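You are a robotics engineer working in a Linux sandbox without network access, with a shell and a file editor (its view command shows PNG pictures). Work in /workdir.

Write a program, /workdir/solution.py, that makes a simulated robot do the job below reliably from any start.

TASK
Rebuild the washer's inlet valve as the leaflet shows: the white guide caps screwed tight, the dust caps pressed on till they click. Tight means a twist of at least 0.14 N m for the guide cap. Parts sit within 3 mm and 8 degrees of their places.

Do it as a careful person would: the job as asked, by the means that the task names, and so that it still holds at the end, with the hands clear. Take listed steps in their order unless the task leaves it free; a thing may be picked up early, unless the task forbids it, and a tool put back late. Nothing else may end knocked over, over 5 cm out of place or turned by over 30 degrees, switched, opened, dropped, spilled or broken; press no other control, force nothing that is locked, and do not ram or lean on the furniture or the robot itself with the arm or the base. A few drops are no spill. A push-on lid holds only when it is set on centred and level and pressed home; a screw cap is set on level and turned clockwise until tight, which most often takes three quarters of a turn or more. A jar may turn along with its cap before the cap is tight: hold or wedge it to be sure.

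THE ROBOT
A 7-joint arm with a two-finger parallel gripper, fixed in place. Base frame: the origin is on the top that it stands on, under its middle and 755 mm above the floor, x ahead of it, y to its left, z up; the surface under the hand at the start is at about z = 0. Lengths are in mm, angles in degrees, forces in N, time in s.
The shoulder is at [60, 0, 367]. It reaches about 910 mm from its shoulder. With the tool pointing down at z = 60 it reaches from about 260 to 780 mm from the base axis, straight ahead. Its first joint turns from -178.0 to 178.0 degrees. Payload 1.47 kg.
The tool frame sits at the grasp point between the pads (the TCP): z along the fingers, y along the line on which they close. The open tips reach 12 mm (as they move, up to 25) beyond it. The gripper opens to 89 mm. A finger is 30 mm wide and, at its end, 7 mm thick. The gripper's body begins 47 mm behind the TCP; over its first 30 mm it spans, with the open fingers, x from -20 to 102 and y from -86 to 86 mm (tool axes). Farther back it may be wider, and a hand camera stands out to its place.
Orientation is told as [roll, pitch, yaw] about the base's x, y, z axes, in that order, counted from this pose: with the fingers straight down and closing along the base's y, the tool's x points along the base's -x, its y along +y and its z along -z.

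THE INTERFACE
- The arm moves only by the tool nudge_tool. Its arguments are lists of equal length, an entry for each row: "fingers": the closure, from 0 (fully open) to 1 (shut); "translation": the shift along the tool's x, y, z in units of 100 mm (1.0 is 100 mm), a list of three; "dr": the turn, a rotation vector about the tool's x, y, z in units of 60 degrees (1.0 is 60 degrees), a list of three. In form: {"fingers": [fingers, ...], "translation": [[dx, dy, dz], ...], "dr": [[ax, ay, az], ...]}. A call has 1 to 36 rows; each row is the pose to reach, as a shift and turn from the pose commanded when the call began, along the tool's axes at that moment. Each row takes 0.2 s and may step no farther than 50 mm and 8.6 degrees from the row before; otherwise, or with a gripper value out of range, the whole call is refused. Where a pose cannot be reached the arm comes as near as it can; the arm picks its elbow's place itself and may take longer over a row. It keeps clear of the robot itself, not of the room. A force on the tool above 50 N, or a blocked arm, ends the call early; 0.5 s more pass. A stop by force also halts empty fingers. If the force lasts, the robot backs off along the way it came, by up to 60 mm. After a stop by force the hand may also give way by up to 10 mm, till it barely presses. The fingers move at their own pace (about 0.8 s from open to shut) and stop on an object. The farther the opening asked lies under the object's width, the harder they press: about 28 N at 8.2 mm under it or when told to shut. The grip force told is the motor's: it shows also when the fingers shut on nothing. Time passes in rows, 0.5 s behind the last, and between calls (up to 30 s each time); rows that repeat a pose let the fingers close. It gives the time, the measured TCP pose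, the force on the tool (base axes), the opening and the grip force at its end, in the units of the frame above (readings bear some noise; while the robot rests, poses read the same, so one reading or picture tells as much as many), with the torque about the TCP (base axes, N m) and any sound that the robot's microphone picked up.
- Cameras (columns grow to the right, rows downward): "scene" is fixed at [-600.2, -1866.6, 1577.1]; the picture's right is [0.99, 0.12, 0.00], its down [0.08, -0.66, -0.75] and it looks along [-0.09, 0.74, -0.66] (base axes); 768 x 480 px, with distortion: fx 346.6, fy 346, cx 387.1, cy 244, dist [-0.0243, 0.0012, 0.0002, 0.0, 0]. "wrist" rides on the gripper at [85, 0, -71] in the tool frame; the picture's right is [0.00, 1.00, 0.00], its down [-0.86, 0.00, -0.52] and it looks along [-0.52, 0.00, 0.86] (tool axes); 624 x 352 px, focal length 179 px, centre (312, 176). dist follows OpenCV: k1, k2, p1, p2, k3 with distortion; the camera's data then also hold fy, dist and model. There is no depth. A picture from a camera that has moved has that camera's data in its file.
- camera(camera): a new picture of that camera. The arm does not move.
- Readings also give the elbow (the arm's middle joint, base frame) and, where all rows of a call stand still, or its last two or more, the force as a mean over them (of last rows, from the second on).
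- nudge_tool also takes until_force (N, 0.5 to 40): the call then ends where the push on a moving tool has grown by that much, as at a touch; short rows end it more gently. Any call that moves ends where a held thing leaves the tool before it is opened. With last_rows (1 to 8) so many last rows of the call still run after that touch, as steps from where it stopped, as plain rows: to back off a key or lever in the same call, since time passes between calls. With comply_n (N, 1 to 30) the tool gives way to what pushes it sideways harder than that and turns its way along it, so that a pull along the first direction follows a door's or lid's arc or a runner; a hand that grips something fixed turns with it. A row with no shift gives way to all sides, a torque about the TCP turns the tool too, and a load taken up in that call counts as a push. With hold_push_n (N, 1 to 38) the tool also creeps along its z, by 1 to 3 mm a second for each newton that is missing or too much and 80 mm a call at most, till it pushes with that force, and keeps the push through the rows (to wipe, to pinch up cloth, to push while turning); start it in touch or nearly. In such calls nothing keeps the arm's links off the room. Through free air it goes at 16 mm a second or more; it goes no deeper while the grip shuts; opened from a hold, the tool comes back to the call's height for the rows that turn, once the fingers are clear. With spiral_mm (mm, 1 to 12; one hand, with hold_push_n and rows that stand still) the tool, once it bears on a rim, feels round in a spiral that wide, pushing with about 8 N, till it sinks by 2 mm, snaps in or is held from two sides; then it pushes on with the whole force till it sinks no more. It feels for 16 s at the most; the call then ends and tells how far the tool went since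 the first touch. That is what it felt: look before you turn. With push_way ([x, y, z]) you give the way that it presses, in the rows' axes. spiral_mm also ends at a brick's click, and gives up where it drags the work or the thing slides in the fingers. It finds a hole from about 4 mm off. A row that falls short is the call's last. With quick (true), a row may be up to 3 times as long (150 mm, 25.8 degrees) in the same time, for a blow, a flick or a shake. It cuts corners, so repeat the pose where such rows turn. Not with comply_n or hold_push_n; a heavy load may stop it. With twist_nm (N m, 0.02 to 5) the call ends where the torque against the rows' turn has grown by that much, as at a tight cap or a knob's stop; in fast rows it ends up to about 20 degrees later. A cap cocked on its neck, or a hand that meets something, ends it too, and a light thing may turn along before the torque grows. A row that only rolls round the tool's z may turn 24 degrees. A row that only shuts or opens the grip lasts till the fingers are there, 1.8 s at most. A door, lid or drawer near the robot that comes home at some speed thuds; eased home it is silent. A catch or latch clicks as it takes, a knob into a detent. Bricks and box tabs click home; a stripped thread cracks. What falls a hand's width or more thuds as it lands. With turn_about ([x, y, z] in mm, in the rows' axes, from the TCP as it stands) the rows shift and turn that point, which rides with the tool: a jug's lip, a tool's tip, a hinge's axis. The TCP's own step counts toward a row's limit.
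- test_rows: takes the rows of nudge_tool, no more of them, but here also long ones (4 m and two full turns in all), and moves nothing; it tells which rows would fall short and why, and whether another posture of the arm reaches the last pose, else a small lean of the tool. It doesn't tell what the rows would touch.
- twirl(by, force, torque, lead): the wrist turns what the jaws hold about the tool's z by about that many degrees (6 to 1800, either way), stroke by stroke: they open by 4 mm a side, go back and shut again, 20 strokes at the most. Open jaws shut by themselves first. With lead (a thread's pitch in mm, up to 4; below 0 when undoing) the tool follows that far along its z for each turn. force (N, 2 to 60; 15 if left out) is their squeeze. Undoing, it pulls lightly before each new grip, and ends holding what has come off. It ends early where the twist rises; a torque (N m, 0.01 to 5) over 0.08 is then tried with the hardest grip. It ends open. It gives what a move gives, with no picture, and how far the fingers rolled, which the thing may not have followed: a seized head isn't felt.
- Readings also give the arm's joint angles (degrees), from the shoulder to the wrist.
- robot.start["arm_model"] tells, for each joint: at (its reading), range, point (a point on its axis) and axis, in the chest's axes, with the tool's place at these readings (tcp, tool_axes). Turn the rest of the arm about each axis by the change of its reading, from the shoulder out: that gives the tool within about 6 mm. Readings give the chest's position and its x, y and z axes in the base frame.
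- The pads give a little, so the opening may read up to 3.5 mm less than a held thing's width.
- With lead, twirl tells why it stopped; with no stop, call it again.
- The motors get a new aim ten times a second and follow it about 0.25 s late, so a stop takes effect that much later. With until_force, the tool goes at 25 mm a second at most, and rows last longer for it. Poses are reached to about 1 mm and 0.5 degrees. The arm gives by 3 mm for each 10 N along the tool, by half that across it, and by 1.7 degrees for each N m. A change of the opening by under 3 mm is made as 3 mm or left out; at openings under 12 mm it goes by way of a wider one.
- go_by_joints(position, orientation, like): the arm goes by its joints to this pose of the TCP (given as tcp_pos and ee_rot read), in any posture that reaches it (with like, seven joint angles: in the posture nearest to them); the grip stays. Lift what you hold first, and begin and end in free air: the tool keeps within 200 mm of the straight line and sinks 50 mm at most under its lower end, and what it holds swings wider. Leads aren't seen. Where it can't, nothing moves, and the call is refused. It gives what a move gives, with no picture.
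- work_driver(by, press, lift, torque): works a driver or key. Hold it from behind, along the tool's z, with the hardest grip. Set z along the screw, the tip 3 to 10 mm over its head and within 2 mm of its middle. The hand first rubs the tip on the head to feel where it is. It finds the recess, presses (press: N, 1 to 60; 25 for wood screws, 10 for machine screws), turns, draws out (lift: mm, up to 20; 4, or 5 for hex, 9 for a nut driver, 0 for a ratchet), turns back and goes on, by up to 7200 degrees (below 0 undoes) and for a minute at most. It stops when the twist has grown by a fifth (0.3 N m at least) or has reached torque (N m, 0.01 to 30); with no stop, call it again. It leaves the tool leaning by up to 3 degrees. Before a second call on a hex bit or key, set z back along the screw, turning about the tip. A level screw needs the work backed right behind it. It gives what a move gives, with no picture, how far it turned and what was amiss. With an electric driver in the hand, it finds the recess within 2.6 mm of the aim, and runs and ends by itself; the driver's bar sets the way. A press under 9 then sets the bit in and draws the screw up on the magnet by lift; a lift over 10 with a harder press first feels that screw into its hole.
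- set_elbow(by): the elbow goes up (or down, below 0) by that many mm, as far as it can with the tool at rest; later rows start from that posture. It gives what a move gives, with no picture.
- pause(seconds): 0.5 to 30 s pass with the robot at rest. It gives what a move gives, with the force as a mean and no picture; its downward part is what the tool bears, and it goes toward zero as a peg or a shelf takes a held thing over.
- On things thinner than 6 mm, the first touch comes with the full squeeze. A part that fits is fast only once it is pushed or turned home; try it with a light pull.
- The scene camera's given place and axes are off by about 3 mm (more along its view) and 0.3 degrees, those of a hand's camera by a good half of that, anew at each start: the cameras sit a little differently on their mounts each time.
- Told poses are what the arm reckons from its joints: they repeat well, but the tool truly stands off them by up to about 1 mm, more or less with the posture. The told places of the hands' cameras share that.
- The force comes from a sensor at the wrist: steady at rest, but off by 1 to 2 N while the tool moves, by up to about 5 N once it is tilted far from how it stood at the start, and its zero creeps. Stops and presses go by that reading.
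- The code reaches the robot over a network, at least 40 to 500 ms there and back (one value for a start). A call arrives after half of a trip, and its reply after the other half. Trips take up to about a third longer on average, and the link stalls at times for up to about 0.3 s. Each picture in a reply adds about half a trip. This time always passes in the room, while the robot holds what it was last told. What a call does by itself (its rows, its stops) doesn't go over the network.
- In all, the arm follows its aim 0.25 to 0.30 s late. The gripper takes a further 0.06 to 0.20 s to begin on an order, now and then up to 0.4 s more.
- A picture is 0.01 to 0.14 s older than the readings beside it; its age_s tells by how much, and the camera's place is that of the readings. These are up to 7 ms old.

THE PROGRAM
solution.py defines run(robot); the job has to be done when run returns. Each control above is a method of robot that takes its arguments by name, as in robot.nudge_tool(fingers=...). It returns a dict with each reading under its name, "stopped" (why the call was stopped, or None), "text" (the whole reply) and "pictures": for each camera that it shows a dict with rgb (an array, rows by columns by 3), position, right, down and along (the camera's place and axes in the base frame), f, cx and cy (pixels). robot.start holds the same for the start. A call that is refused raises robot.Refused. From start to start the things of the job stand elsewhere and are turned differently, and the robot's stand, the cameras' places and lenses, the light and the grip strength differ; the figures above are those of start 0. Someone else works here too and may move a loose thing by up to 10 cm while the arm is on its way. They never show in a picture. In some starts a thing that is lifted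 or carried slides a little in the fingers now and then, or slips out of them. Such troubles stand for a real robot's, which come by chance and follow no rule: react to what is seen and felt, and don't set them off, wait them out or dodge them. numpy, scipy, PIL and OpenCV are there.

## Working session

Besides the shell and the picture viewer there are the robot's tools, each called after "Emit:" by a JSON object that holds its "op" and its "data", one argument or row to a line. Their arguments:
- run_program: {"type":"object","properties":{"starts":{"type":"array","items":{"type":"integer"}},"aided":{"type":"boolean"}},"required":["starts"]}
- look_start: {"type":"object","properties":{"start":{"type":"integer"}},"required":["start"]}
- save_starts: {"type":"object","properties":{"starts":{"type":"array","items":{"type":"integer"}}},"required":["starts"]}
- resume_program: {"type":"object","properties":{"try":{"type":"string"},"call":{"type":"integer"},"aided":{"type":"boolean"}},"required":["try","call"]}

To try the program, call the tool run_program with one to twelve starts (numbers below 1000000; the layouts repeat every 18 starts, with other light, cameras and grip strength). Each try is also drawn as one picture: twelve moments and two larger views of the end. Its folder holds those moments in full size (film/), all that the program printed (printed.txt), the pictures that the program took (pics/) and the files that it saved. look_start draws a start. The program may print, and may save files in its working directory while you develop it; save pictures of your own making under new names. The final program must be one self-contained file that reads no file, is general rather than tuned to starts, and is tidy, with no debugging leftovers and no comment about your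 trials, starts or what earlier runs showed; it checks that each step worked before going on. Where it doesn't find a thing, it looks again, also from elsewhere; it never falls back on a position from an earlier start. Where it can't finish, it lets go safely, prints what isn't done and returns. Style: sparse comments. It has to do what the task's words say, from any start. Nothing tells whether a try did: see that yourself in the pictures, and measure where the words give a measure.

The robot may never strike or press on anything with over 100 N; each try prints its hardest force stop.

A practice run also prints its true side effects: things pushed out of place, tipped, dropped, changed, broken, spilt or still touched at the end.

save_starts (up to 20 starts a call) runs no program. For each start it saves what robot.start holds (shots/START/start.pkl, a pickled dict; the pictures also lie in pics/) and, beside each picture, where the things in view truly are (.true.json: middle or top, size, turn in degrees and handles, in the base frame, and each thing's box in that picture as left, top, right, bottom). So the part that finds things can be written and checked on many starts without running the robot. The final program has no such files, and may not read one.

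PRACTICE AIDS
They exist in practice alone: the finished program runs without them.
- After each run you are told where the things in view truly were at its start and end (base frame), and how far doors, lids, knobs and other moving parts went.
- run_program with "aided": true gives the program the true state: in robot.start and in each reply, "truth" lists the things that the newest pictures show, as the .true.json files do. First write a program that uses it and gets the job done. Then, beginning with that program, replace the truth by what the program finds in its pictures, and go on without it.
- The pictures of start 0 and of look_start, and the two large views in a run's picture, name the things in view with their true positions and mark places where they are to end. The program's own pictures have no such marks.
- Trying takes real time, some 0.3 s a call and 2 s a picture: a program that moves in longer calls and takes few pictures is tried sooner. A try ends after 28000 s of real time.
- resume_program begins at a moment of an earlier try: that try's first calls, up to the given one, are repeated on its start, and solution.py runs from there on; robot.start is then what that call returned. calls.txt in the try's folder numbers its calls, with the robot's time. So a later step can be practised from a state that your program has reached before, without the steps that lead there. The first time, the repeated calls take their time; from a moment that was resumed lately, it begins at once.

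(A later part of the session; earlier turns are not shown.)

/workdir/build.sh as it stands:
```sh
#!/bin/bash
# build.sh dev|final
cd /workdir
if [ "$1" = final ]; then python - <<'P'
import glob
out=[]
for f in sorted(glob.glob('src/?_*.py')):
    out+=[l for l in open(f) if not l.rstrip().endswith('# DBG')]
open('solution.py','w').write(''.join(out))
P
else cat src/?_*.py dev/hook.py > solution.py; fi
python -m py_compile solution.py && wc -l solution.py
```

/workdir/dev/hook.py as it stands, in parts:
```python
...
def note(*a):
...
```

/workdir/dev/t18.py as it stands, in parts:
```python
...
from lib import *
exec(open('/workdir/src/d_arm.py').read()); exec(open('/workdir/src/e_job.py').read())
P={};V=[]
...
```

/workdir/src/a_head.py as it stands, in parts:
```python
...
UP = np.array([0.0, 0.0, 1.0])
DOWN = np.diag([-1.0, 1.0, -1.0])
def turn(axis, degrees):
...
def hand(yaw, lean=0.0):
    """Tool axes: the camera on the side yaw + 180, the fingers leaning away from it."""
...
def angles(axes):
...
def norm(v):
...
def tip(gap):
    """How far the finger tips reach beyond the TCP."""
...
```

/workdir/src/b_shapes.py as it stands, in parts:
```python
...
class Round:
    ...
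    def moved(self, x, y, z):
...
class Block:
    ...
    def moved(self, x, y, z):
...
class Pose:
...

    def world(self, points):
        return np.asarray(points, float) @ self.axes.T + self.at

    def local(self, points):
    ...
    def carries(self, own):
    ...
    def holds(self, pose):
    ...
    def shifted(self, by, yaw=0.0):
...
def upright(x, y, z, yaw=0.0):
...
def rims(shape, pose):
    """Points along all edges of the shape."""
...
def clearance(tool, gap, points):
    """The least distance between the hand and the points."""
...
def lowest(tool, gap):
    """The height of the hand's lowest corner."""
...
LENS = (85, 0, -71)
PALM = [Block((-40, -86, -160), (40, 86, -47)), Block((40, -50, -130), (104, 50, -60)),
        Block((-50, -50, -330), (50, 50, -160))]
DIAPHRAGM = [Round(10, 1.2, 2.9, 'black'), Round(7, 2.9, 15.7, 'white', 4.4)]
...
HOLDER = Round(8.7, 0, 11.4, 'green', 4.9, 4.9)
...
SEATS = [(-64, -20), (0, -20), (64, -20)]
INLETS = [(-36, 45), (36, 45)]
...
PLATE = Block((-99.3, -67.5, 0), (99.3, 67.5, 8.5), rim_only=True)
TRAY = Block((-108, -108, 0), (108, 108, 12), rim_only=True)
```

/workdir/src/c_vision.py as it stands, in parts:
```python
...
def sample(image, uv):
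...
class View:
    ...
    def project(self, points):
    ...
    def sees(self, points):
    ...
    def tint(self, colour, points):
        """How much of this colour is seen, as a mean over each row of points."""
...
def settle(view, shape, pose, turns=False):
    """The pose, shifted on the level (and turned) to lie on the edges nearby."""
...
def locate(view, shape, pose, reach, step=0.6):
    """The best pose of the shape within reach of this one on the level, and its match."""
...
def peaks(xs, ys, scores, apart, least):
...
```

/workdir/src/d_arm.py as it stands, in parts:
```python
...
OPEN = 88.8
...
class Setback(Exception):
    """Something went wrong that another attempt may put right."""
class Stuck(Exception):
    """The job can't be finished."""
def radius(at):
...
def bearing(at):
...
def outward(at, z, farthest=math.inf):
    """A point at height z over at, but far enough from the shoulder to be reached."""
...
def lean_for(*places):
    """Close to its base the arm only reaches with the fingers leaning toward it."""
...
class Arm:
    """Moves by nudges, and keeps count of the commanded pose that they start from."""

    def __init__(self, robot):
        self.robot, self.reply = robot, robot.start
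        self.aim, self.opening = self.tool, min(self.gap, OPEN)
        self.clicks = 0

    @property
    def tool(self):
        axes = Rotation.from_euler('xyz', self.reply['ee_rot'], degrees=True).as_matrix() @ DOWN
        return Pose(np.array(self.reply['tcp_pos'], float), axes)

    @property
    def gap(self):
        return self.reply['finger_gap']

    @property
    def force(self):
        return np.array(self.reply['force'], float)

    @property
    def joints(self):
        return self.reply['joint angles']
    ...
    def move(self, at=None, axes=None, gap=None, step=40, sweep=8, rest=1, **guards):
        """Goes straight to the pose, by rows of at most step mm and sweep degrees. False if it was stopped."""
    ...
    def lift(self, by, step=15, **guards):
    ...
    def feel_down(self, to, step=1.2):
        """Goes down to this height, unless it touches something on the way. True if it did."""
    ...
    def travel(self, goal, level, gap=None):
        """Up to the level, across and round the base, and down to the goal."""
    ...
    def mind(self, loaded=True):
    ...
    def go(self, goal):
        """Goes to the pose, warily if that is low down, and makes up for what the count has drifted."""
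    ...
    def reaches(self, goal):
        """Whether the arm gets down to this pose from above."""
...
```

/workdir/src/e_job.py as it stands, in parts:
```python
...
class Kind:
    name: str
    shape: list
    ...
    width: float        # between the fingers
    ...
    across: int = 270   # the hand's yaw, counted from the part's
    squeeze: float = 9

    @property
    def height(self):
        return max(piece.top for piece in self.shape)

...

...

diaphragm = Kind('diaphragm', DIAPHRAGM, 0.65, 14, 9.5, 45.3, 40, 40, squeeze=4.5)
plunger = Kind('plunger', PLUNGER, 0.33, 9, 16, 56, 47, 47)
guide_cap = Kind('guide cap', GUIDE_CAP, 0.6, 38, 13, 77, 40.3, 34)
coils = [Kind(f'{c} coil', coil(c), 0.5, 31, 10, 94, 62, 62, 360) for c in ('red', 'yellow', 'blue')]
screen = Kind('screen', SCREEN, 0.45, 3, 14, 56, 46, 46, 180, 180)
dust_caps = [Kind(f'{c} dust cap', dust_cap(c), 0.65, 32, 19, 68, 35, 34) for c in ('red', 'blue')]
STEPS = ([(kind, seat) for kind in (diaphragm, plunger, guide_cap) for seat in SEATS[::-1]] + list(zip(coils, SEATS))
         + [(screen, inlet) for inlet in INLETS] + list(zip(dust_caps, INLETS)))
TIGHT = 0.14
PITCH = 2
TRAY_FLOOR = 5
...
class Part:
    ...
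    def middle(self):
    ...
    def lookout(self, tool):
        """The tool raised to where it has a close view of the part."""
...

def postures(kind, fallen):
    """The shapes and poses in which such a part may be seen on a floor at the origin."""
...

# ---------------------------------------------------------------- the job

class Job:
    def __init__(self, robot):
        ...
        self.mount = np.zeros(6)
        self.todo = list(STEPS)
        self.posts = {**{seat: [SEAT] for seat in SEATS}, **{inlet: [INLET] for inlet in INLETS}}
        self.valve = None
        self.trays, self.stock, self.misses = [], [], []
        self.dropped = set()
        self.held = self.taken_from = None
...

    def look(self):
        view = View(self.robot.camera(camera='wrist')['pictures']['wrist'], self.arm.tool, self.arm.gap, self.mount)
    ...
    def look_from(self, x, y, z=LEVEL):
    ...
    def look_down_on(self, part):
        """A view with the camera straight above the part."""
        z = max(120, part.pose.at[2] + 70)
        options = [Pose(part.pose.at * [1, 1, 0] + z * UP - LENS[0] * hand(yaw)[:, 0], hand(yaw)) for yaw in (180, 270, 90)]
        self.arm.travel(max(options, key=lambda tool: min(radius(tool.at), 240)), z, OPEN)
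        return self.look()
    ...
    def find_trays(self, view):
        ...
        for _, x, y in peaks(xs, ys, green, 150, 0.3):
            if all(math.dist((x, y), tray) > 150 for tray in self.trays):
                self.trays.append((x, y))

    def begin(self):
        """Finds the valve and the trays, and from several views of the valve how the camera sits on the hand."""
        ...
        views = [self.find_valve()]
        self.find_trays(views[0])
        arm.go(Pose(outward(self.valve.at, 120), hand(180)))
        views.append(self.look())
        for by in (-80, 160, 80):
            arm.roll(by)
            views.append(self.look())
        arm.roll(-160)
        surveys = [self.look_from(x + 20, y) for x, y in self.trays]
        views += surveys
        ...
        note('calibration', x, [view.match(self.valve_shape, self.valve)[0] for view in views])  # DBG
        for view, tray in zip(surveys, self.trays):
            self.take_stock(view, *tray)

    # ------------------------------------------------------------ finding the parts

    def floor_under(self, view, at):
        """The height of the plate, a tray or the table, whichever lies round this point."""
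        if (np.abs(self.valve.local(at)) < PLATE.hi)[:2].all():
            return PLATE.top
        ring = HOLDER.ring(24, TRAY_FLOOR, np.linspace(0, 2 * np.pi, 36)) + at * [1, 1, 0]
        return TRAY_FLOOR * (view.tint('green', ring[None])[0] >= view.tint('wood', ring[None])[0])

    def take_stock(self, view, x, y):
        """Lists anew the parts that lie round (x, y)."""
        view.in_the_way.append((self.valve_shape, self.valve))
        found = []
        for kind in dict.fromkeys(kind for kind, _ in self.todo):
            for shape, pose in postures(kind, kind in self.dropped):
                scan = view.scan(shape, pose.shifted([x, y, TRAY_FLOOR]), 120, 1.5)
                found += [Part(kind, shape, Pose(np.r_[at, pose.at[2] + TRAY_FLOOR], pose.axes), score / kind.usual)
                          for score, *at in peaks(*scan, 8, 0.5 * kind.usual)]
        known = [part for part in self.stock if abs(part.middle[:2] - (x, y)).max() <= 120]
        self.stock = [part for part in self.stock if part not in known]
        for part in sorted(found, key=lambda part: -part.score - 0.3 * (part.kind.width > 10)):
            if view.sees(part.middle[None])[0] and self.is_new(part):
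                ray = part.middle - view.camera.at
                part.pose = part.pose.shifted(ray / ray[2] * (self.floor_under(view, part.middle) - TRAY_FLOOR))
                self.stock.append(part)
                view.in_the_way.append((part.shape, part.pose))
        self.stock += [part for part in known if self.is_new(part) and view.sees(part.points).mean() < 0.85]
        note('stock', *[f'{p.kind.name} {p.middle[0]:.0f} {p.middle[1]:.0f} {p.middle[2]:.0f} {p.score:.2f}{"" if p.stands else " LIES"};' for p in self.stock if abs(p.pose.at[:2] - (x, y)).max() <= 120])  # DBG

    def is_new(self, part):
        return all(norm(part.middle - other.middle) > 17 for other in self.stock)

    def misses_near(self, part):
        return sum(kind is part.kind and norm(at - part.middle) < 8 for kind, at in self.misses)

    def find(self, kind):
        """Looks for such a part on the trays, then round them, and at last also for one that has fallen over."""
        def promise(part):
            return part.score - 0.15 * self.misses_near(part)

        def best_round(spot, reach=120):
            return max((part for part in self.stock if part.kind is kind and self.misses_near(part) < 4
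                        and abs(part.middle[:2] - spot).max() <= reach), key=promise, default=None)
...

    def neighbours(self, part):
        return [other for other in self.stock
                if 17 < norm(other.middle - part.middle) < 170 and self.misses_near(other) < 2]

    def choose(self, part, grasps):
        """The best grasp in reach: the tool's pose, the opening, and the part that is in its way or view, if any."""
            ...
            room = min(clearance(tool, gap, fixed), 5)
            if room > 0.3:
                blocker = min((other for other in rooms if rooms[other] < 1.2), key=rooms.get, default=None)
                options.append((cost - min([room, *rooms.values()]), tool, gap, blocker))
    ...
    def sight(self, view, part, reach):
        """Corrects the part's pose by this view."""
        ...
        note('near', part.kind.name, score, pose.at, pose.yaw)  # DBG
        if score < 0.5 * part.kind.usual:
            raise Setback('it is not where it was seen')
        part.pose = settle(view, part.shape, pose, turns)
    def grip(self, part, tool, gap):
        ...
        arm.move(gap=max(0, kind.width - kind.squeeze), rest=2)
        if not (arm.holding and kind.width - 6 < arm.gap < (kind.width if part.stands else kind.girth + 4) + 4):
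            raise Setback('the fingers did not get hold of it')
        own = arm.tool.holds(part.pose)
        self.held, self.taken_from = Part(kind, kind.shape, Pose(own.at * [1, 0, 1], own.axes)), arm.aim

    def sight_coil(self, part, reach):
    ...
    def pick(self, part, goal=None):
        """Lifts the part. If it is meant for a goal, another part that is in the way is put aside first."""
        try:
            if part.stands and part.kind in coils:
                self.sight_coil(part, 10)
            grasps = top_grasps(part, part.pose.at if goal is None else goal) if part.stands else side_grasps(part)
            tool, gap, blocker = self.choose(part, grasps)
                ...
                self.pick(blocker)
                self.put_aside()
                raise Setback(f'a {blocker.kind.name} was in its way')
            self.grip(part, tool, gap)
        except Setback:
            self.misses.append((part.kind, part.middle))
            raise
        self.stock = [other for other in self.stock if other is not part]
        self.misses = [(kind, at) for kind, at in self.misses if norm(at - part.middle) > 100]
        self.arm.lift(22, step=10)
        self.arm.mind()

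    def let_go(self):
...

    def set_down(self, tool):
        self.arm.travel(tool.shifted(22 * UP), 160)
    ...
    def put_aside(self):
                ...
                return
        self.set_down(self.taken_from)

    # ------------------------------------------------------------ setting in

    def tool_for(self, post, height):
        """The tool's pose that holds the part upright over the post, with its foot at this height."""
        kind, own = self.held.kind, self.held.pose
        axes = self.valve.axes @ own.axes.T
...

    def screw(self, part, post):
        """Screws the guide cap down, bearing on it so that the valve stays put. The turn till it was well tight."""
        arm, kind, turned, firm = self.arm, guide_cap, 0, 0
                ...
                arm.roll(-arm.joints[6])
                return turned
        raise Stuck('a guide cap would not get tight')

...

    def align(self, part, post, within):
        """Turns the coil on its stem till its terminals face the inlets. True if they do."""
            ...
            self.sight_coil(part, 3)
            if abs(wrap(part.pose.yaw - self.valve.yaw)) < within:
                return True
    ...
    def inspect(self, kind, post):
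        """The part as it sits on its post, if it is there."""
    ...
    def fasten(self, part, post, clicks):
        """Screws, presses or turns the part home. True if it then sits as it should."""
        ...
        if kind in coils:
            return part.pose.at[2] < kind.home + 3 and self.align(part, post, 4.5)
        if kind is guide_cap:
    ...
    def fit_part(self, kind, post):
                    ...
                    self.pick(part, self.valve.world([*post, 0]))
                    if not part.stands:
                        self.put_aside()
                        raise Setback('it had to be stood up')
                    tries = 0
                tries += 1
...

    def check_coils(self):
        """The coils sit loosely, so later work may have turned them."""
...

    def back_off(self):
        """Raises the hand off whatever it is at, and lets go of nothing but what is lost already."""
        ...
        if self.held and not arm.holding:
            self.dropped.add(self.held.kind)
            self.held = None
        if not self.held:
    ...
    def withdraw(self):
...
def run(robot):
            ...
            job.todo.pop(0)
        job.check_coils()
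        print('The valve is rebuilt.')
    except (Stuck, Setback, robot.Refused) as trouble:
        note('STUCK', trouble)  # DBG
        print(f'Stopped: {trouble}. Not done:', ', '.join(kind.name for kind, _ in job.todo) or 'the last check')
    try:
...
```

View /workdir/v/a.png

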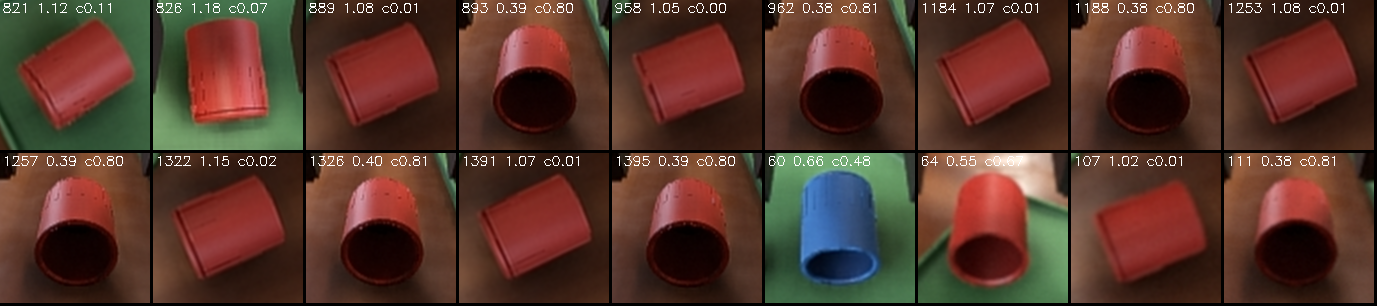

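```bash
cd /workdir; cp -r src src_v14; python - <<'E'
import re
def sub(path, old, new):
    s=open(path).read(); assert s.count(old)==1,(s.count(old),old); open(path,'w').write(s.replace(old,new))
B='src/b_shapes.py'; J='src/e_job.py'; A='src/d_arm.py'
sub(B,"""PALM = [Block((-40, -86, -160), (40, 86, -47)), Block((40, -50, -130), (104, 50, -60)),
        Block((-50, -50, -330), (50, 50, -160))]""","""PALM = [Block((-20, -86, -77), (40, 86, -47)), Block((-40, -86, -160), (40, 86, -77)),
        Block((40, -50, -130), (104, 50, -60)), Block((-50, -50, -330), (50, 50, -160))]""")
sub(B,"""    def world(self, points):""","""    @property
    def tilt(self):
        return math.degrees(math.acos(np.clip(self.axes[2, 2], -1, 1)))

    def world(self, points):""")
sub(B,"TRAY = Block((-108, -108, 0), (108, 108, 12), rim_only=True)","TRAY = Block((-109, -109, 0), (109, 109, 12))")

sub(J,"""    squeeze: float = 9
""","""    squeeze: float = 9
    lies: float = 90    # its tilt once it has fallen over,
    waist: float = 17   # and how far from its foot the fingers must then bear
""")
sub(J,"40, 40, squeeze=4.5)","40, 40, squeeze=4.5, lies=104, waist=9)")
sub(J,"9, 16, 56, 47, 47)","9, 16, 56, 47, 47, waist=26)")
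sub(J,"46, 46, 180, 180)","46, 46, 180, 180, lies=115, waist=6)")
sub(J,"""         + [(screen, inlet) for inlet in INLETS] + list(zip(dust_caps, INLETS)))
""","""         + [(screen, inlet) for inlet in INLETS] + list(zip(dust_caps, INLETS)))
RECHECKS = list(zip(coils, SEATS))      # the coils sit loosely, so later work may turn them
""")
sub(J,"""    @property
    def stands(self):
        return self.pose.axes[2, 2] > 0.9
""","""    @property
    def stands(self):
        return self.pose.tilt < 8

    @property
    def fallen(self):
        return self.pose.tilt > 45
""")
s=open(J).read()
a=s.index("def postures("); b=s.index("# ---------------------------------------------------------------- the job")
s=s[:a]+'''def postures(kind, dropped):
    """The shapes and poses in which such a part may be seen on a floor at the origin."""
    shape = kind.core if kind in coils else kind.shape
    rolls = range(-90, 90, 30) if kind is screen else [-90]
    for roll in rolls:
        yield shape + [HOLDER] * (kind is plunger), upright(0, 0, 0, roll)
    if dropped:
        tilts = [turn('z', heading) @ turn('y', kind.lies) @ turn('z', roll)
                 for heading in range(0, 180 if kind in (plunger, *coils, *dust_caps) else 360, 15) for roll in rolls[::3]]
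        tilts += [turn('z', heading) @ turn('y', 17) for heading in range(0, 360, 45) if kind.width > 25]
        tilts += [DOWN] * (kind is diaphragm) + [np.eye(3)] * (kind is plunger)
        for axes in tilts:
            pose = Pose(-kind.height / 2 * axes[:, 2], axes)
            yield shape, pose.shifted(-rims(shape, pose)[:, 2].min() * UP)


def top_grasp(part, yaw, lean=0.0, aside=0.0):
    axes = part.pose.axes @ hand(yaw - part.pose.yaw, lean)
    return Pose(part.pose.world(part.kind.grip * UP) - axes @ [aside, 0, tip(part.kind.width)], axes)


def top_grasps(part, goal):
    """Ways to take a standing part and bring it to the goal: the tool's pose, the opening, and how awkward it is."""
    kind = part.kind
    plain = part.pose.yaw + kind.across if kind.period else 180
    turns = (0, -9, 9, -18, 18) if kind in coils else (0, 180) if kind is screen else range(-90, 91, 15)
    best = max(lean_for(part.pose.at), lean_for(goal))
    leans = {best, lean_for(part.pose.at), 0, -20 * (radius(part.pose.at) > 680)}
    for by, lean, spare, aside in product(turns, leans, (14, 8), (0, -8, 8)):
        cost = 0.004 * abs(by) + 0.1 * (best - lean) + 0.15 * (14 - spare) + 0.12 * abs(aside)
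        yield top_grasp(part, plain + by, lean, aside), kind.width + spare, cost
    if kind in coils:
        yield top_grasp(part, plain + 180), kind.width + 14, 3


def side_grasps(part, leans=(0, -15, 15)):
    """The same for a fallen part: by its sides so that it can be stood up, or else by its ends."""
    kind, axis, floor = part.kind, part.pose.axes[:, 2], part.points[:, 2].min()
    heading = math.degrees(math.atan2(axis[1], axis[0]))
    waist, centre = (part.pose.world(up * UP) for up in (kind.waist, 19.5 if kind is diaphragm else 17))
    if part.pose.tilt > 150:
        ways = [(yaw, 0, 0, kind.girth, waist, waist) for yaw in range(90, 271, 45)]
    else:
        ways = [(heading + by, lean, 0, kind.girth, waist, centre) for by in (0, 180) for lean in leans]
        ways += [(heading + by, 0, aside, kind.height, part.middle, part.middle)
                 for by in (90, 270) for aside in (0, -11, 11)]
    toward = turn('z', bearing(part.middle))
    slants = {0, lean_for(part.middle) - 20 * (radius(part.middle) > 680)}
    for (yaw, lean, aside, width, held_at, over), slant, depth, spare in product(ways, slants, (7, 3), (14, 8)):
        axes = toward @ turn('y', slant) @ toward.T @ hand(yaw, lean)
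        tool = Pose(over - axes @ [aside, 0, tip(width)] - depth * UP, axes)
        tool = tool.shifted(max(0, floor + 1.2 - lowest(tool, width)) * UP)
        bite = tip(width) - tool.local(held_at)[2]
        cost = 0.04 * righting(tool.holds(part.pose))[0] + 0.15 * (21 - min(bite, 7) - spare) + 0.05 * abs(slant)
        if bite > 1:
            yield tool, width + spare, cost + 0.05 * abs(aside)


def righting(own, most=75):
    """The least tilt at which a part held like this can be set down, and the hand's lean for that."""
    options = [(Pose(own.at, hand(0, lean) @ own.axes).tilt, lean) for lean in range(-most, 36)]
    return min(options, key=lambda option: option[0] + 0.1 * abs(option[1]))


def coil_yaw(view, part):
    """The coil's pose, turned to where the colour of its terminal block stands out."""
    block = [(x, 17.4, 18) for x in range(-8, 9)] + [(x, y, 18) for x in (-8, -7, 7, 8) for y in (15.6, 16.5)]
    beside = [(x, y, 18) for x in (-10.8, -9.8, 9.8, 10.8) for y in (15.6, 16.5, 17.4)]
    poses = [part.pose.carries(upright(0, 0, 0, yaw)) for yaw in range(360)]
    on, off = (view.tint(part.shape[0].colour, np.array([pose.world(points) for pose in poses]))
               for points in (block, beside))
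    return poses[uniform_filter1d(on - off, 5, mode='wrap').argmax()]


def right_way_round(view, part):
    """The dust cap's pose, by whether the end that faces the camera is dark within its rim."""
    cap, pose = part.shape[0], part.pose
    at_top = pose.local(view.camera.at)[2] > cap.hi / 2
    rings = pose.world([cap.ring(r, cap.hi * at_top, np.linspace(0, 2 * np.pi, 25)) for r in (6, 14.3)])
    within, rim = np.median(sample(view.rgb.max(2), view.project(rings)), axis=1)
    note('mouth', within / rim, at_top)  # DBG
    return pose.carries(Pose(cap.hi * UP, DOWN)) if (within < 0.8 * rim) == at_top else pose


'''+s[b:]

a=s.index("    def floor_under("); b=s.index("    def neighbours(")
s=s[:a]+'''    def floor_under(self, view, at):
        """The height of the plate, tray or table round this point, and whether it is free of look-alikes."""
        if (np.abs(self.valve.local(at)) < PLATE.hi)[:2].all():
            return PLATE.top, False
        ring = HOLDER.ring(24, TRAY_FLOOR, np.linspace(0, 2 * np.pi, 36)) + at * [1, 1, 0]
        green, wood = (view.tint(colour, ring[None])[0] for colour in ('green', 'wood'))
        on_tray = any(np.abs(tray.local(at)[:2]).max() < TRAY.hi[0] for tray in self.trays)
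        return TRAY_FLOOR * (green > 3 * wood or on_tray and 3 * green > wood), green + wood > 0.25

    def matches(self, view, kind, x, y, reach):
        """What looks like such a part round (x, y)."""
        for shape, pose in postures(kind, kind in self.dropped):
            scan = view.scan(shape, pose.shifted([x, y, TRAY_FLOOR]), reach, 1.5 if reach > 20 else 0.8)
            for score, *at in peaks(*scan, 8, 0.5 * kind.usual):
                part = Part(kind, shape, Pose(np.r_[at, pose.at[2] + TRAY_FLOOR], pose.axes))
                ray, (floor, bare) = part.middle - view.camera.at, self.floor_under(view, part.middle)
                part.pose = part.pose.shifted(ray / ray[2] * (floor - TRAY_FLOOR))
                part.score = score / kind.usual - 0.2 * (not bare) - 0.08 * (not part.stands)
                if part.score > 0.5 and radius(part.middle) > 100 and view.sees(part.middle[None])[0]:
                    yield part

    def take_stock(self, view, x, y):
        """Lists anew the parts that lie round (x, y)."""
        view.in_the_way.append((self.valve_shape, self.valve))
        kinds = dict.fromkeys(kind for kind, post in self.todo if not self.is_on(kind, post))
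        found = [part for kind in kinds for part in self.matches(view, kind, x, y, 120)]
        known = [part for part in self.stock if abs(part.middle[:2] - (x, y)).max() <= 120]
        self.stock = [part for part in self.stock if part not in known]
        for part in sorted(found, key=lambda part: -part.score - 0.3 * (part.kind.width > 10)):
            if view.sees(part.middle[None])[0] and self.is_new(part):
                self.stock.append(part)
                view.in_the_way.append((part.shape, part.pose))
        self.stock += [part for part in known if self.is_new(part) and view.sees(part.points).mean() < 0.85]
        note('stock', *[f'{p.kind.name} {p.middle[0]:.0f} {p.middle[1]:.0f} {p.score:.2f}{"" if p.stands else " T%.0f" % p.pose.tilt};' for p in self.stock if abs(p.pose.at[:2] - (x, y)).max() <= 120])  # DBG

    def is_new(self, part):
        return all(norm(part.middle - other.middle) > 17 for other in self.stock)

    def misses_near(self, part):
        return sum(kind is part.kind and norm(at - part.middle) < 8 for kind, at in self.misses)

    def examine(self, part, least):
        """Settles from close by how the part lies. False if it turns out to be none."""
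        view = self.look_down_on(part)
        view.in_the_way += [(self.valve_shape, self.valve)]
        seen = max(self.matches(view, part.kind, *part.middle[:2], 14), key=lambda seen: seen.score, default=None)
        note('examine', part.kind.name, part.middle, part.score, part.pose.tilt, '->', seen and (seen.middle, seen.score, seen.pose.tilt))  # DBG
        if not seen or seen.score < least:
            self.misses += [(part.kind, part.middle)] * 4
            return False
        part.shape, part.pose = seen.shape, settle(view, seen.shape, seen.pose, not seen.stands)
        if part.kind in dust_caps:
            if part.fallen:
                self.arm.travel(part.lookout(self.choose(part, side_grasps(part, [0]))[0]), 135)
                view = self.look()
                self.sight(view, part, 10)
            part.pose = right_way_round(view, part)
        return True

    def find(self, kind):
        """Looks for such a part on the trays, then all round them, and at last also for one that has fallen over."""
        def promise(part):
            return part.score - 0.15 * self.misses_near(part)

        def near(spot):
            return sorted((part for part in self.stock if part.kind is kind and self.misses_near(part) < 4
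                           and abs(part.middle - spot)[:2].max() <= 120), key=promise, reverse=True)

        def rank(spot):
            return -max([0.6, *map(promise, near(spot))]), norm(spot - self.dropped.get(kind, spot))

        spots = [tray.at for tray in self.trays]
        x, ys = spots[0][0], [y for _, y, _ in spots]
        spots += [np.array([x + by, y, 0]) for y in np.arange(min(ys) - 200, max(ys) + 300, 200) for by in (100, -100)]
        for least in (0.66, 0.66, 0.55):
            for spot in sorted((spot for spot in spots if radius(spot) < 850), key=rank):
                self.take_stock(self.look_from(spot[0] + 20, spot[1]), *spot[:2])
                for part in near(spot)[:3]:
                    if part.score > least and kind not in self.dropped or self.examine(part, least):
                        return part
            self.dropped.setdefault(kind, self.valve.at)
            self.misses = []
        raise Stuck(f'no {kind.name} is in sight')

    # ------------------------------------------------------------ picking up

    def fixtures(self):
        """Points to keep off: the valve, trays and holders, the leaflet that leans beside them, and what is beyond."""
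        x, ys = self.trays[0].at[0], [tray.at[1] for tray in self.trays]
        leaflet = [(x + 145 + 0.74 * z, y, z)
                   for y in np.arange(min(ys) + 100, max(ys) - 90, 15) for z in range(0, 270, 15)]
        beyond = [(x + 285, y, z) for y in range(-900, 400, 30) for z in range(0, 160, 30)]
        return np.concatenate([rims(self.valve_shape, self.valve), np.reshape(leaflet + beyond, (-1, 3))]
                              + [rims([TRAY], tray) for tray in self.trays]
                              + [rims([HOLDER], holder) for holder in self.holders])

'''+s[b:]
open(J,'w').write(s)

sub(J,"self.todo = list(STEPS)","self.todo = STEPS + RECHECKS")
sub(J,"""        self.trays, self.stock, self.misses = [], [], []
        self.dropped = set()""","""        self.trays, self.holders, self.stock, self.misses = [], [], [], []
        self.dropped = {}""")
sub(J,"""    def look(self):""","""    def is_on(self, kind, post):
        return kind.shape[0].moved(0, 0, kind.home) in self.posts[post]

    def look(self):""")
sub(J,"""        z = max(120, part.pose.at[2] + 70)
        options = [Pose(part.pose.at * [1, 1, 0] + z * UP - LENS[0] * hand(yaw)[:, 0], hand(yaw)) for yaw in (180, 270, 90)]
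        self.arm.travel(max(options, key=lambda tool: min(radius(tool.at), 240)), z, OPEN)""",
"""        over = np.r_[part.middle[:2], max(120, part.middle[2] + 56)]
        options = [Pose(over - LENS[0] * hand(yaw)[:, 0], hand(yaw)) for yaw in (180, 270, 90)]
        self.arm.travel(min(options, key=lambda tool: max(abs(radius(tool.at) - 470), 230)), over[2], OPEN)""")
sub(J,"""            if all(math.dist((x, y), tray) > 150 for tray in self.trays):
                self.trays.append((x, y))""","""            if all(math.dist((x, y), tray.at[:2]) > 150 for tray in self.trays):
                self.trays.append(upright(x, y, 0))""")
sub(J,"""        self.find_trays(views[0])
""","""        self.find_trays(views[0])
        for y in (0, -500):
            if len(self.trays) < 2:
                self.find_trays(self.look_from(300, y, 250))
        if not self.trays:
            raise Stuck('no tray is in sight')
""")
sub(J,"""        arm.go(Pose(outward(self.valve.at, 120), hand(180)))""","""        arm.travel(Pose(outward(self.valve.at, 120), hand(180)), 120)""")
sub(J,"self.look_from(x + 20, y) for x, y in self.trays]","self.look_from(tray.at[0] + 20, tray.at[1]) for tray in self.trays]")
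sub(J,"""        for view, tray in zip(surveys, self.trays):
            self.take_stock(view, *tray)
""","""        rim = [replace(TRAY, rim_only=True)]
        self.trays = [settle(view, rim, locate(view, rim, tray, 16, 1)[0], True) for view, tray in zip(surveys, self.trays)]
        note('trays', [(tray.at, tray.yaw) for tray in self.trays])  # DBG
        for view, tray in zip(surveys, self.trays):
            self.take_stock(view, *tray.at[:2])
""")
sub(J,"""                if 17 < norm(other.middle - part.middle) < 170 and self.misses_near(other) < 2]""",
"""                if 17 < norm(other.middle - part.middle) < 170 and other.score > 0.55 and self.misses_near(other) < 2]""")
sub(J,"            if room > 0.3:\n","            if room > 1.2:\n")
sub(J,"""        if score < 0.5 * part.kind.usual:
            raise Setback('it is not where it was seen')""","""        if score < (0.5 if part.middle[2] < 45 else 0.3) * part.kind.usual:
            raise Setback('it is not where it was seen')""")
sub(J,"""        if not (arm.holding and kind.width - 6 < arm.gap < (kind.width if part.stands else kind.girth + 4) + 4):
            raise Setback('the fingers did not get hold of it')
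        own = arm.tool.holds(part.pose)
        self.held, self.taken_from = Part(kind, kind.shape, Pose(own.at * [1, 0, 1], own.axes)), arm.aim
""","""        if not (arm.holding and kind.width - 6 < arm.gap < (gap - 2 if part.fallen else kind.width + 4)):
            raise Setback('the fingers did not get hold of it')
        own = arm.tool.holds(part.pose).shifted([0, -arm.tool.local(part.middle)[1], 0])
        self.held, self.taken_from = Part(kind, kind.shape, own), arm.aim
""")
sub(J,"""            if part.stands and part.kind in coils:
                self.sight_coil(part, 10)
            grasps = top_grasps(part, part.pose.at if goal is None else goal) if part.stands else side_grasps(part)""",
"""            if part.kind in coils and not part.fallen:
                self.sight_coil(part, 10)
            grasps = side_grasps(part) if part.fallen else top_grasps(part, part.pose.at if goal is None else goal)""")
sub(J,"""        self.arm.lift(22, step=10)
        self.arm.mind()
""","""        self.holders += [part.pose] * (HOLDER in part.shape)
        self.arm.lift(22, step=10)
        self.arm.mind()
""")
s=open(J).read()
a=s.index("    def set_down("); b=s.index("    # ------------------------------------------------------------ setting in")
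s=s[:a]+'''    def set_down(self, tool, yaw=None):
        """Lets go of the held part at this pose, and leans the hand only over the spot if its yaw is given."""
        high = Pose(outward(tool.at, 160), tool.axes if yaw is None else hand(yaw))
        self.arm.travel(high, 160)
        self.arm.travel(tool.shifted(22 * UP), 160)
        self.arm.feel_down(tool.at[2] - 2)
        self.let_go()
        self.arm.move(high.at)
        self.arm.move(axes=high.axes)

    def put_aside(self):
        """Sets the held part on the table in front of a tray, as upright as the hand can."""
        held, gap = self.held, self.arm.gap + 12
        points = np.concatenate([self.fixtures()] + [part.points for part in self.stock])
        spots = [tray.at + [155, math.copysign(out, tray.at[1] - self.valve.at[1]), 0]
                 for tray in self.trays for out in (0, 40, 80, 120)]
        options = []
        for spot, yaw, (tilt, lean) in product(spots, range(90, 271, 45), {righting(held.pose, most) for most in (75, 60)}):
            tool = Pose(np.zeros(3), hand(yaw, lean))
            part = Part(held.kind, held.kind.core, tool.carries(held.pose))
            tool.at = spot - np.r_[part.middle[:2], min(part.points[:, 2].min(), lowest(tool, gap) - 1)]
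            room = min(clearance(tool, gap, points), np.linalg.norm(points - spot, axis=1).min() - 20, 25)
            if room > 3 and norm(spot) < 700:
                cost = tilt - room + 0.02 * abs(yaw - 180) + 0.01 * norm(spot - self.arm.aim.at)
                options.append((cost, spot, tool, yaw))
        for _, spot, tool, yaw in sorted(options, key=lambda option: option[0]):
            if self.arm.reaches(tool):
                note('ASIDE', spot, angles(tool.axes), tool.carries(held.pose).tilt, tool.carries(held.pose).at[2])  # DBG
                self.set_down(tool, yaw)
                self.stock.append(Part(held.kind, held.kind.core, upright(*spot), 0.7))
                self.dropped[held.kind] = spot
                return
        self.set_down(self.taken_from)

'''+s[b:]
a=s.index("    def check_coils("); b=s.index("    def back_off(")
s=s[:a]+s[b:]
open(J,'w').write(s)
sub(J,"    def align(self, part, post, within):","    def align(self, part, post):")
sub(J,"self.valve.yaw)) < within:","self.valve.yaw)) < 5:")
sub(J,"self.align(part, post, 4.5)","self.align(part, post)")
sub(J,"""                    self.set_down(self.taken_from)
                if not self.held:
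                    part = self.inspect(kind, post) if attempt else None
                    if part and self.fasten(part, post, clicks):
                        self.posts[post] += [piece.moved(0, 0, kind.home) for piece in kind.shape if piece.colour]
                        return
""","""                    self.put_aside()
                if not self.held:
                    part = self.inspect(kind, post) if attempt or self.is_on(kind, post) else None
                    pieces = [piece.moved(0, 0, kind.home) for piece in kind.shape if piece.colour]
                    self.posts[post] = [piece for piece in self.posts[post] if piece not in pieces]
                    if part and self.fasten(part, post, clicks):
                        self.posts[post] += pieces
                        return
""")
sub(J,"""                    if not part.stands:
                        self.put_aside()
                        raise Setback('it had to be stood up')
""","""                    if not (part.stands and self.arm.reaches(self.tool_for(post, kind.rest))):
                        self.put_aside()
                        raise Setback('it had to be set down for a better hold')
""")
sub(J,"            self.dropped.add(self.held.kind)\n","            self.dropped[self.held.kind] = (self.taken_from.at + arm.aim.at) / 2\n")
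sub(J,"""        job.check_coils()
""","")
sub(J,"""', '.join(kind.name for kind, _ in job.todo) or 'the last check')""","""', '.join(dict.fromkeys(kind.name for kind, _ in job.todo)))""")
sub(J,"""    def screw(self, part, post):
        \"\"\"Screws the guide cap down, bearing on it so that the valve stays put. The turn till it was well tight.\"\"\"""","""    def screw(self, part, post):
        \"\"\"Screws the guide cap down till it is well tight, bearing on it so that the valve stays put.\"\"\"""")
sub(J,"                return turned\n","                return\n")
E
./build.sh dev; grep -n "reaches" runs/014_start20/log.txt | head -3 | cut -c1-330
```

```text
1366 solution.py
17:#37 reaches [184.88 95.50 38.72] [0.00 -13.64 180.00] every row is in reach
27:#58 reaches [182.07 160.00 39.24] [0.00 -7.08 180.00] every row is in reach
43:#90 reaches [225.42 143.42 39.35] [0.00 -4.63 -135.00] every row is in reach
```

```bash
cd /workdir; python - <<'E'
def sub(path, old, new):
    s=open(path).read(); assert s.count(old)==1,(s.count(old),old); open(path,'w').write(s.replace(old,new))
J='src/e_job.py'
sub(J,"""    if kind in coils:
        yield top_grasp(part, plain + 180), kind.width + 14, 3
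""","")
sub(J,"if not (part.stands and self.arm.reaches(self.tool_for(post, kind.rest))):","if not part.stands or righting(self.held.pose)[1] < -10:")
E
cat > dev/drop.py <<'E'


def _drop_test(robot):
    job = Job(robot); arm = job.arm
    job.begin()
    rng = np.random.default_rng(int(abs(job.valve.at[0] * 977)))
    kinds = KINDS(rng); res = []
    for kind in kinds:
        note('=====', kind.name)
        job.dropped = {kind: job.valve.at}; job.misses = []
        try:
            part = job.find(kind); job.pick(part, job.valve.at)
            if not part.stands: note('SETBACK first taken as leaning')
        except (Setback, Stuck) as e:
            note('SETBACK first', e); job.back_off()
            if job.held: job.set_down(job.taken_from)
            continue
        others = [p.middle for p in job.stock if p.kind is kind and p.stands and p.score > 0.6]
        job.misses_near = lambda p, f=Job.misses_near: f(job, p) + 4 * any(p.kind is kind and norm(p.middle[:2] - o[:2]) < 14 for o in others)
        to = arm.aim.at + (job.valve.at - arm.aim.at) * rng.uniform(0, 0.45)
        at = outward(to, 120, 640)
        arm.travel(Pose(at, hand(180 + rng.uniform(-60, 60), rng.uniform(-45, -30) if norm(at) > 450 else rng.uniform(25, 35))), 120)
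        arm.move(arm.aim.at + np.r_[rng.uniform(-10, 10, 2), 0], gap=60, step=15, rest=3)
        arm.move(rest=6)
        job.back_off()
        out = 'never'
        for n in range(7):
            try:
                if job.held: job.put_aside()
                part = job.find(kind)
                note('FOUND', part.middle, part.pose.axes[:, 2], part.score)
                job.pick(part, job.valve.at)
                if part.stands:
                    job.look(); job.set_down(job.taken_from); job.stock.append(part); out = n; break
                job.look(); job.put_aside()
            except Setback as e:
                note('SETBACK', e); job.back_off()
            except Stuck as e:
                note('STUCK', e); job.back_off(); out = 'stuck'; break
        del job.misses_near
        res.append((kind.name, out))
    job.withdraw()
    print(res)


KINDS = lambda rng: [plunger, dust_caps[rng.integers(2)], diaphragm, screen, [guide_cap, coils[rng.integers(3)]][rng.integers(2)]]
_run = _drop_test
E
./build.sh dev; cat dev/drop.py >> solution.py
```

```text
1364 solution.py
```

Emit:
{"op": "run_program", "data": {
  "starts": [37,38,39,40],
  "aided": true
}}

```text
start 37: the program ran to its end; ended at 3792 s after 1085 calls; force stops 1, the hardest at 50 N; side effects: none; picture: runs/015_start37/film.png
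truly, at the start (base frame, mm): inlet valve body middle [239.0, -225.0, 28.0], turned -97.0 degrees; red solenoid coil middle [297.0, -545.0, 19.0], turned -90.0 degrees; yellow solenoid coil middle [297.0, -610.0, 19.0], turned -90.0 degrees; blue solenoid coil middle [297.0, -480.0, 19.0], turned -90.0 degrees; guide cap middle [300.0, 115.0, 35.0], turned -90.0 degrees; guide cap middle [300.0, 45.0, 35.0], turned -90.0 degrees; guide cap middle [300.0, -25.0, 35.0], turned -90.0 degrees; red dust cap middle [178.0, -580.0, 25.0], turned -90.0 degrees; blue dust cap middle [178.0, -510.0, 25.0], turned -90.0 degrees; inlet valve leaflet middle [490.0, -250.0, 133.0], turned -90.0 degrees; sparkling water jug middle [580.0, 120.0, 65.0], turned 0.0 degrees; green parts tray middle [240.0, 45.0, 8.0], turned -90.0 degrees
truly, at the end (base frame, mm): inlet valve body middle [239.0, -225.0, 28.0], turned -97.0 degrees; valve diaphragm middle [180.0, 110.0, 13.0], turned -90.0 degrees; steel plunger middle [240.0, 110.0, 20.0], turned -90.0 degrees; red solenoid coil middle [297.0, -545.0, 19.0], turned -90.0 degrees; valve diaphragm middle [246.0, -75.0, 8.0], turned -78.0 degrees; steel plunger middle [240.0, 45.0, 20.0], turned -91.0 degrees; yellow solenoid coil middle [297.0, -610.0, 19.0], turned -90.0 degrees; valve diaphragm middle [180.0, -20.0, 13.0], turned -90.0 degrees; steel plunger middle [225.0, -116.0, 5.0], turned 71.0 degrees; blue solenoid coil middle [297.0, -480.0, 19.0], turned -90.0 degrees; inlet screen middle [235.0, -510.0, 16.0], turned -90.0 degrees; inlet screen middle [259.0, -454.0, 16.0], turned -38.0 degrees; guide cap middle [226.0, -9.0, 24.0], turned 22.0 degrees; guide cap middle [301.0, 46.0, 35.0], turned -90.0 degrees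; guide cap middle [396.0, 85.0, 30.0], turned -118.0 degrees; red dust cap middle [178.0, -580.0, 25.0], turned -90.0 degrees
[('plunger', 'never'), ('blue dust cap', 1), ('diaphragm', 0), ('screen', 0), ('guide cap', 'stuck')]
t 3791.8 calls 1085 ['#72 SETBACK the fingers met something beside it', '#90 SETBACK the fingers met something beside it', '#112 ASIDE [396.43 85.08 0.00] [0.00 -1.00 180.00] 0.41 -0.36', '#122 SETBACK a guide cap was in its way', '#157 SETBACK it is out of reach', '#179 SETBACK the hand met something']

start 38: the program ran to its end; ended at 2279 s after 768 calls; force stops 0; side effects: none; picture: runs/015_start38/film.png
truly, at the start (base frame, mm): inlet valve body middle [226.0, -192.0, 28.0], turned -92.0 degrees; red solenoid coil middle [297.0, -495.0, 19.0], turned -90.0 degrees; yellow solenoid coil middle [297.0, -560.0, 19.0], turned -90.0 degrees; blue solenoid coil middle [297.0, -430.0, 19.0], turned -90.0 degrees; guide cap middle [300.0, 165.0, 35.0], turned -90.0 degrees; guide cap middle [300.0, 95.0, 35.0], turned -90.0 degrees; guide cap middle [300.0, 25.0, 35.0], turned -90.0 degrees; red dust cap middle [178.0, -530.0, 25.0], turned -90.0 degrees; blue dust cap middle [178.0, -460.0, 25.0], turned -90.0 degrees; inlet valve leaflet middle [490.0, -200.0, 133.0], turned -90.0 degrees
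truly, at the end (base frame, mm): inlet valve body middle [226.0, -192.0, 28.0], turned -92.0 degrees; valve diaphragm middle [180.0, 160.0, 13.0], turned -90.0 degrees; steel plunger middle [240.0, 160.0, 20.0], turned -90.0 degrees; red solenoid coil middle [297.0, -495.0, 19.0], turned -90.0 degrees; valve diaphragm middle [278.0, 56.0, 13.0], turned -44.0 degrees; steel plunger middle [240.0, 95.0, 20.0], turned -90.0 degrees; yellow solenoid coil middle [268.0, -407.0, 20.0], turned 80.0 degrees; valve diaphragm middle [180.0, 30.0, 13.0], turned -90.0 degrees; steel plunger middle [240.0, 30.0, 20.0], turned -90.0 degrees; blue solenoid coil middle [297.0, -430.0, 19.0], turned -90.0 degrees; inlet screen middle [254.0, -443.0, 16.0], turned -43.0 degrees; guide cap middle [300.0, 165.0, 35.0], turned -90.0 degrees; guide cap middle [396.0, 136.0, 30.0], turned -105.0 degrees; guide cap middle [300.0, 25.0, 35.0], turned -90.0 degrees; red dust cap middle [350.0, -283.0, 16.0], turned -83.0 degrees; blue dust cap middle [178.0, -460.0, 25.0], turned -90.0 degrees
[('red dust cap', 'stuck'), ('diaphragm', 1), ('screen', 0), ('yellow coil', 'never')]
t 2278.6 calls 768 ['#45 SETBACK first it is not where it was seen', '#218 ASIDE [396.81 215.19 0.00] [0.00 -35.00 -90.00] 40.00 10.14', '#220 SETBACK it slipped out of the fingers', '#393 STUCK no red dust cap is in sight', '#439 ASIDE [396.81 135.19 0.00] [0.00 0.00 180.00] 0.14 -0.45', '#449 SETBACK a guide cap was in its way']

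start 39: the program ran to its end; ended at 1262 s after 423 calls; force stops 0; side effects: none; picture: runs/015_start39/film.png
truly, at the start (base frame, mm): inlet valve body middle [281.0, -284.0, 28.0], turned -91.0 degrees; valve diaphragm middle [230.0, 60.0, 13.0], turned -90.0 degrees; steel plunger middle [290.0, 60.0, 20.0], turned -90.0 degrees; red solenoid coil middle [347.0, -595.0, 19.0], turned -90.0 degrees; valve diaphragm middle [230.0, -5.0, 13.0], turned -90.0 degrees; steel plunger middle [290.0, -5.0, 20.0], turned -90.0 degrees; yellow solenoid coil middle [347.0, -660.0, 19.0], turned -90.0 degrees; valve diaphragm middle [230.0, -70.0, 13.0], turned -90.0 degrees; steel plunger middle [290.0, -70.0, 20.0], turned -90.0 degrees; blue solenoid coil middle [347.0, -530.0, 19.0], turned -90.0 degrees; inlet screen middle [285.0, -560.0, 16.0], turned -90.0 degrees; inlet screen middle [285.0, -630.0, 16.0], turned -90.0 degrees; guide cap middle [350.0, 65.0, 35.0], turned -90.0 degrees; guide cap middle [350.0, -5.0, 35.0], turned -90.0 degrees; guide cap middle [350.0, -75.0, 35.0], turned -90.0 degrees; red dust cap middle [228.0, -630.0, 25.0], turned -90.0 degrees
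truly, at the end (base frame, mm): inlet valve body middle [281.0, -284.0, 28.0], turned -91.0 degrees; valve diaphragm middle [278.0, 48.0, 13.0], turned -141.0 degrees; steel plunger middle [291.0, 63.0, 20.0], turned -98.0 degrees; red solenoid coil middle [347.0, -595.0, 19.0], turned -90.0 degrees; valve diaphragm middle [231.0, -1.0, 13.0], turned -91.0 degrees; steel plunger middle [291.0, 0.0, 20.0], turned -95.0 degrees; yellow solenoid coil middle [347.0, -660.0, 19.0], turned -90.0 degrees; valve diaphragm middle [230.0, -66.0, 13.0], turned -91.0 degrees; steel plunger middle [291.0, -66.0, 20.0], turned -86.0 degrees; blue solenoid coil middle [393.0, -401.0, 15.0], turned -170.0 degrees; inlet screen middle [285.0, -560.0, 16.0], turned -90.0 degrees; inlet screen middle [301.0, -600.0, 16.0], turned 8.0 degrees; guide cap middle [355.0, 143.0, 17.0], turned 54.0 degrees; guide cap middle [351.0, -3.0, 35.0], turned -91.0 degrees; guide cap middle [350.0, -72.0, 35.0], turned -90.0 degrees; red dust cap middle [228.0, -630.0, 25.0], turned -90.0 degrees
[('blue dust cap', 1), ('diaphragm', 0), ('screen', 0), ('blue coil', 'stuck')]
t 1261.5 calls 423 ['#40 SETBACK first it is not where it was seen', '#93 ASIDE [445.50 116.88 0.00] [0.00 75.00 90.00] 0.21 0.06', '#415 STUCK no blue coil is in sight']

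start 40: the program ran to its end; ended at 2446 s after 730 calls; force stops 0; side effects: none; picture: runs/015_start40/film.png
truly, at the start (base frame, mm): inlet valve body middle [246.0, -222.0, 28.0], turned -106.0 degrees; valve diaphragm middle [180.0, 110.0, 13.0], turned -90.0 degrees; steel plunger middle [240.0, 110.0, 20.0], turned -90.0 degrees; red solenoid coil middle [297.0, -545.0, 19.0], turned -90.0 degrees; valve diaphragm middle [180.0, 45.0, 13.0], turned -90.0 degrees; steel plunger middle [240.0, 45.0, 20.0], turned -90.0 degrees; yellow solenoid coil middle [297.0, -610.0, 19.0], turned -90.0 degrees; valve diaphragm middle [180.0, -20.0, 13.0], turned -90.0 degrees; steel plunger middle [240.0, -20.0, 20.0], turned -90.0 degrees; blue solenoid coil middle [297.0, -480.0, 19.0], turned -90.0 degrees; inlet screen middle [235.0, -510.0, 16.0], turned -90.0 degrees; inlet screen middle [235.0, -580.0, 16.0], turned -90.0 degrees; guide cap middle [300.0, 115.0, 35.0], turned -90.0 degrees; guide cap middle [300.0, 45.0, 35.0], turned -90.0 degrees; guide cap middle [300.0, -25.0, 35.0], turned -90.0 degrees; red dust cap middle [178.0, -580.0, 25.0], turned -90.0 degrees
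truly, at the end (base frame, mm): inlet valve body middle [246.0, -222.0, 28.0], turned -106.0 degrees; valve diaphragm middle [180.0, 110.0, 13.0], turned -90.0 degrees; steel plunger middle [240.0, 110.0, 20.0], turned -90.0 degrees; red solenoid coil middle [297.0, -545.0, 19.0], turned -90.0 degrees; valve diaphragm middle [272.0, -51.0, 13.0], turned -86.0 degrees; steel plunger middle [240.0, 45.0, 20.0], turned -90.0 degrees; yellow solenoid coil middle [297.0, -610.0, 19.0], turned -90.0 degrees; valve diaphragm middle [180.0, -20.0, 13.0], turned -90.0 degrees; steel plunger middle [240.0, -20.0, 20.0], turned -90.0 degrees; blue solenoid coil middle [297.0, -480.0, 19.0], turned -90.0 degrees; inlet screen middle [301.0, -369.0, 7.0], turned -80.0 degrees; inlet screen middle [235.0, -580.0, 16.0], turned -90.0 degrees; guide cap middle [396.0, 166.0, 30.0], turned -56.0 degrees; guide cap middle [303.0, 46.0, 35.0], turned -90.0 degrees; guide cap middle [300.0, -25.0, 35.0], turned -88.0 degrees; red dust cap middle [178.0, -580.0, 25.0], turned -90.0 degrees
[('diaphragm', 0), ('screen', 'never'), ('guide cap', 4)]
t 2445.9 calls 730 ['#41 SETBACK first the hand met something', '#56 SETBACK first it is not where it was seen', '#211 SETBACK it is out of reach', '#263 SETBACK it is out of reach', '#272 SETBACK it is out of reach', '#287 SETBACK it is out of reach']
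```

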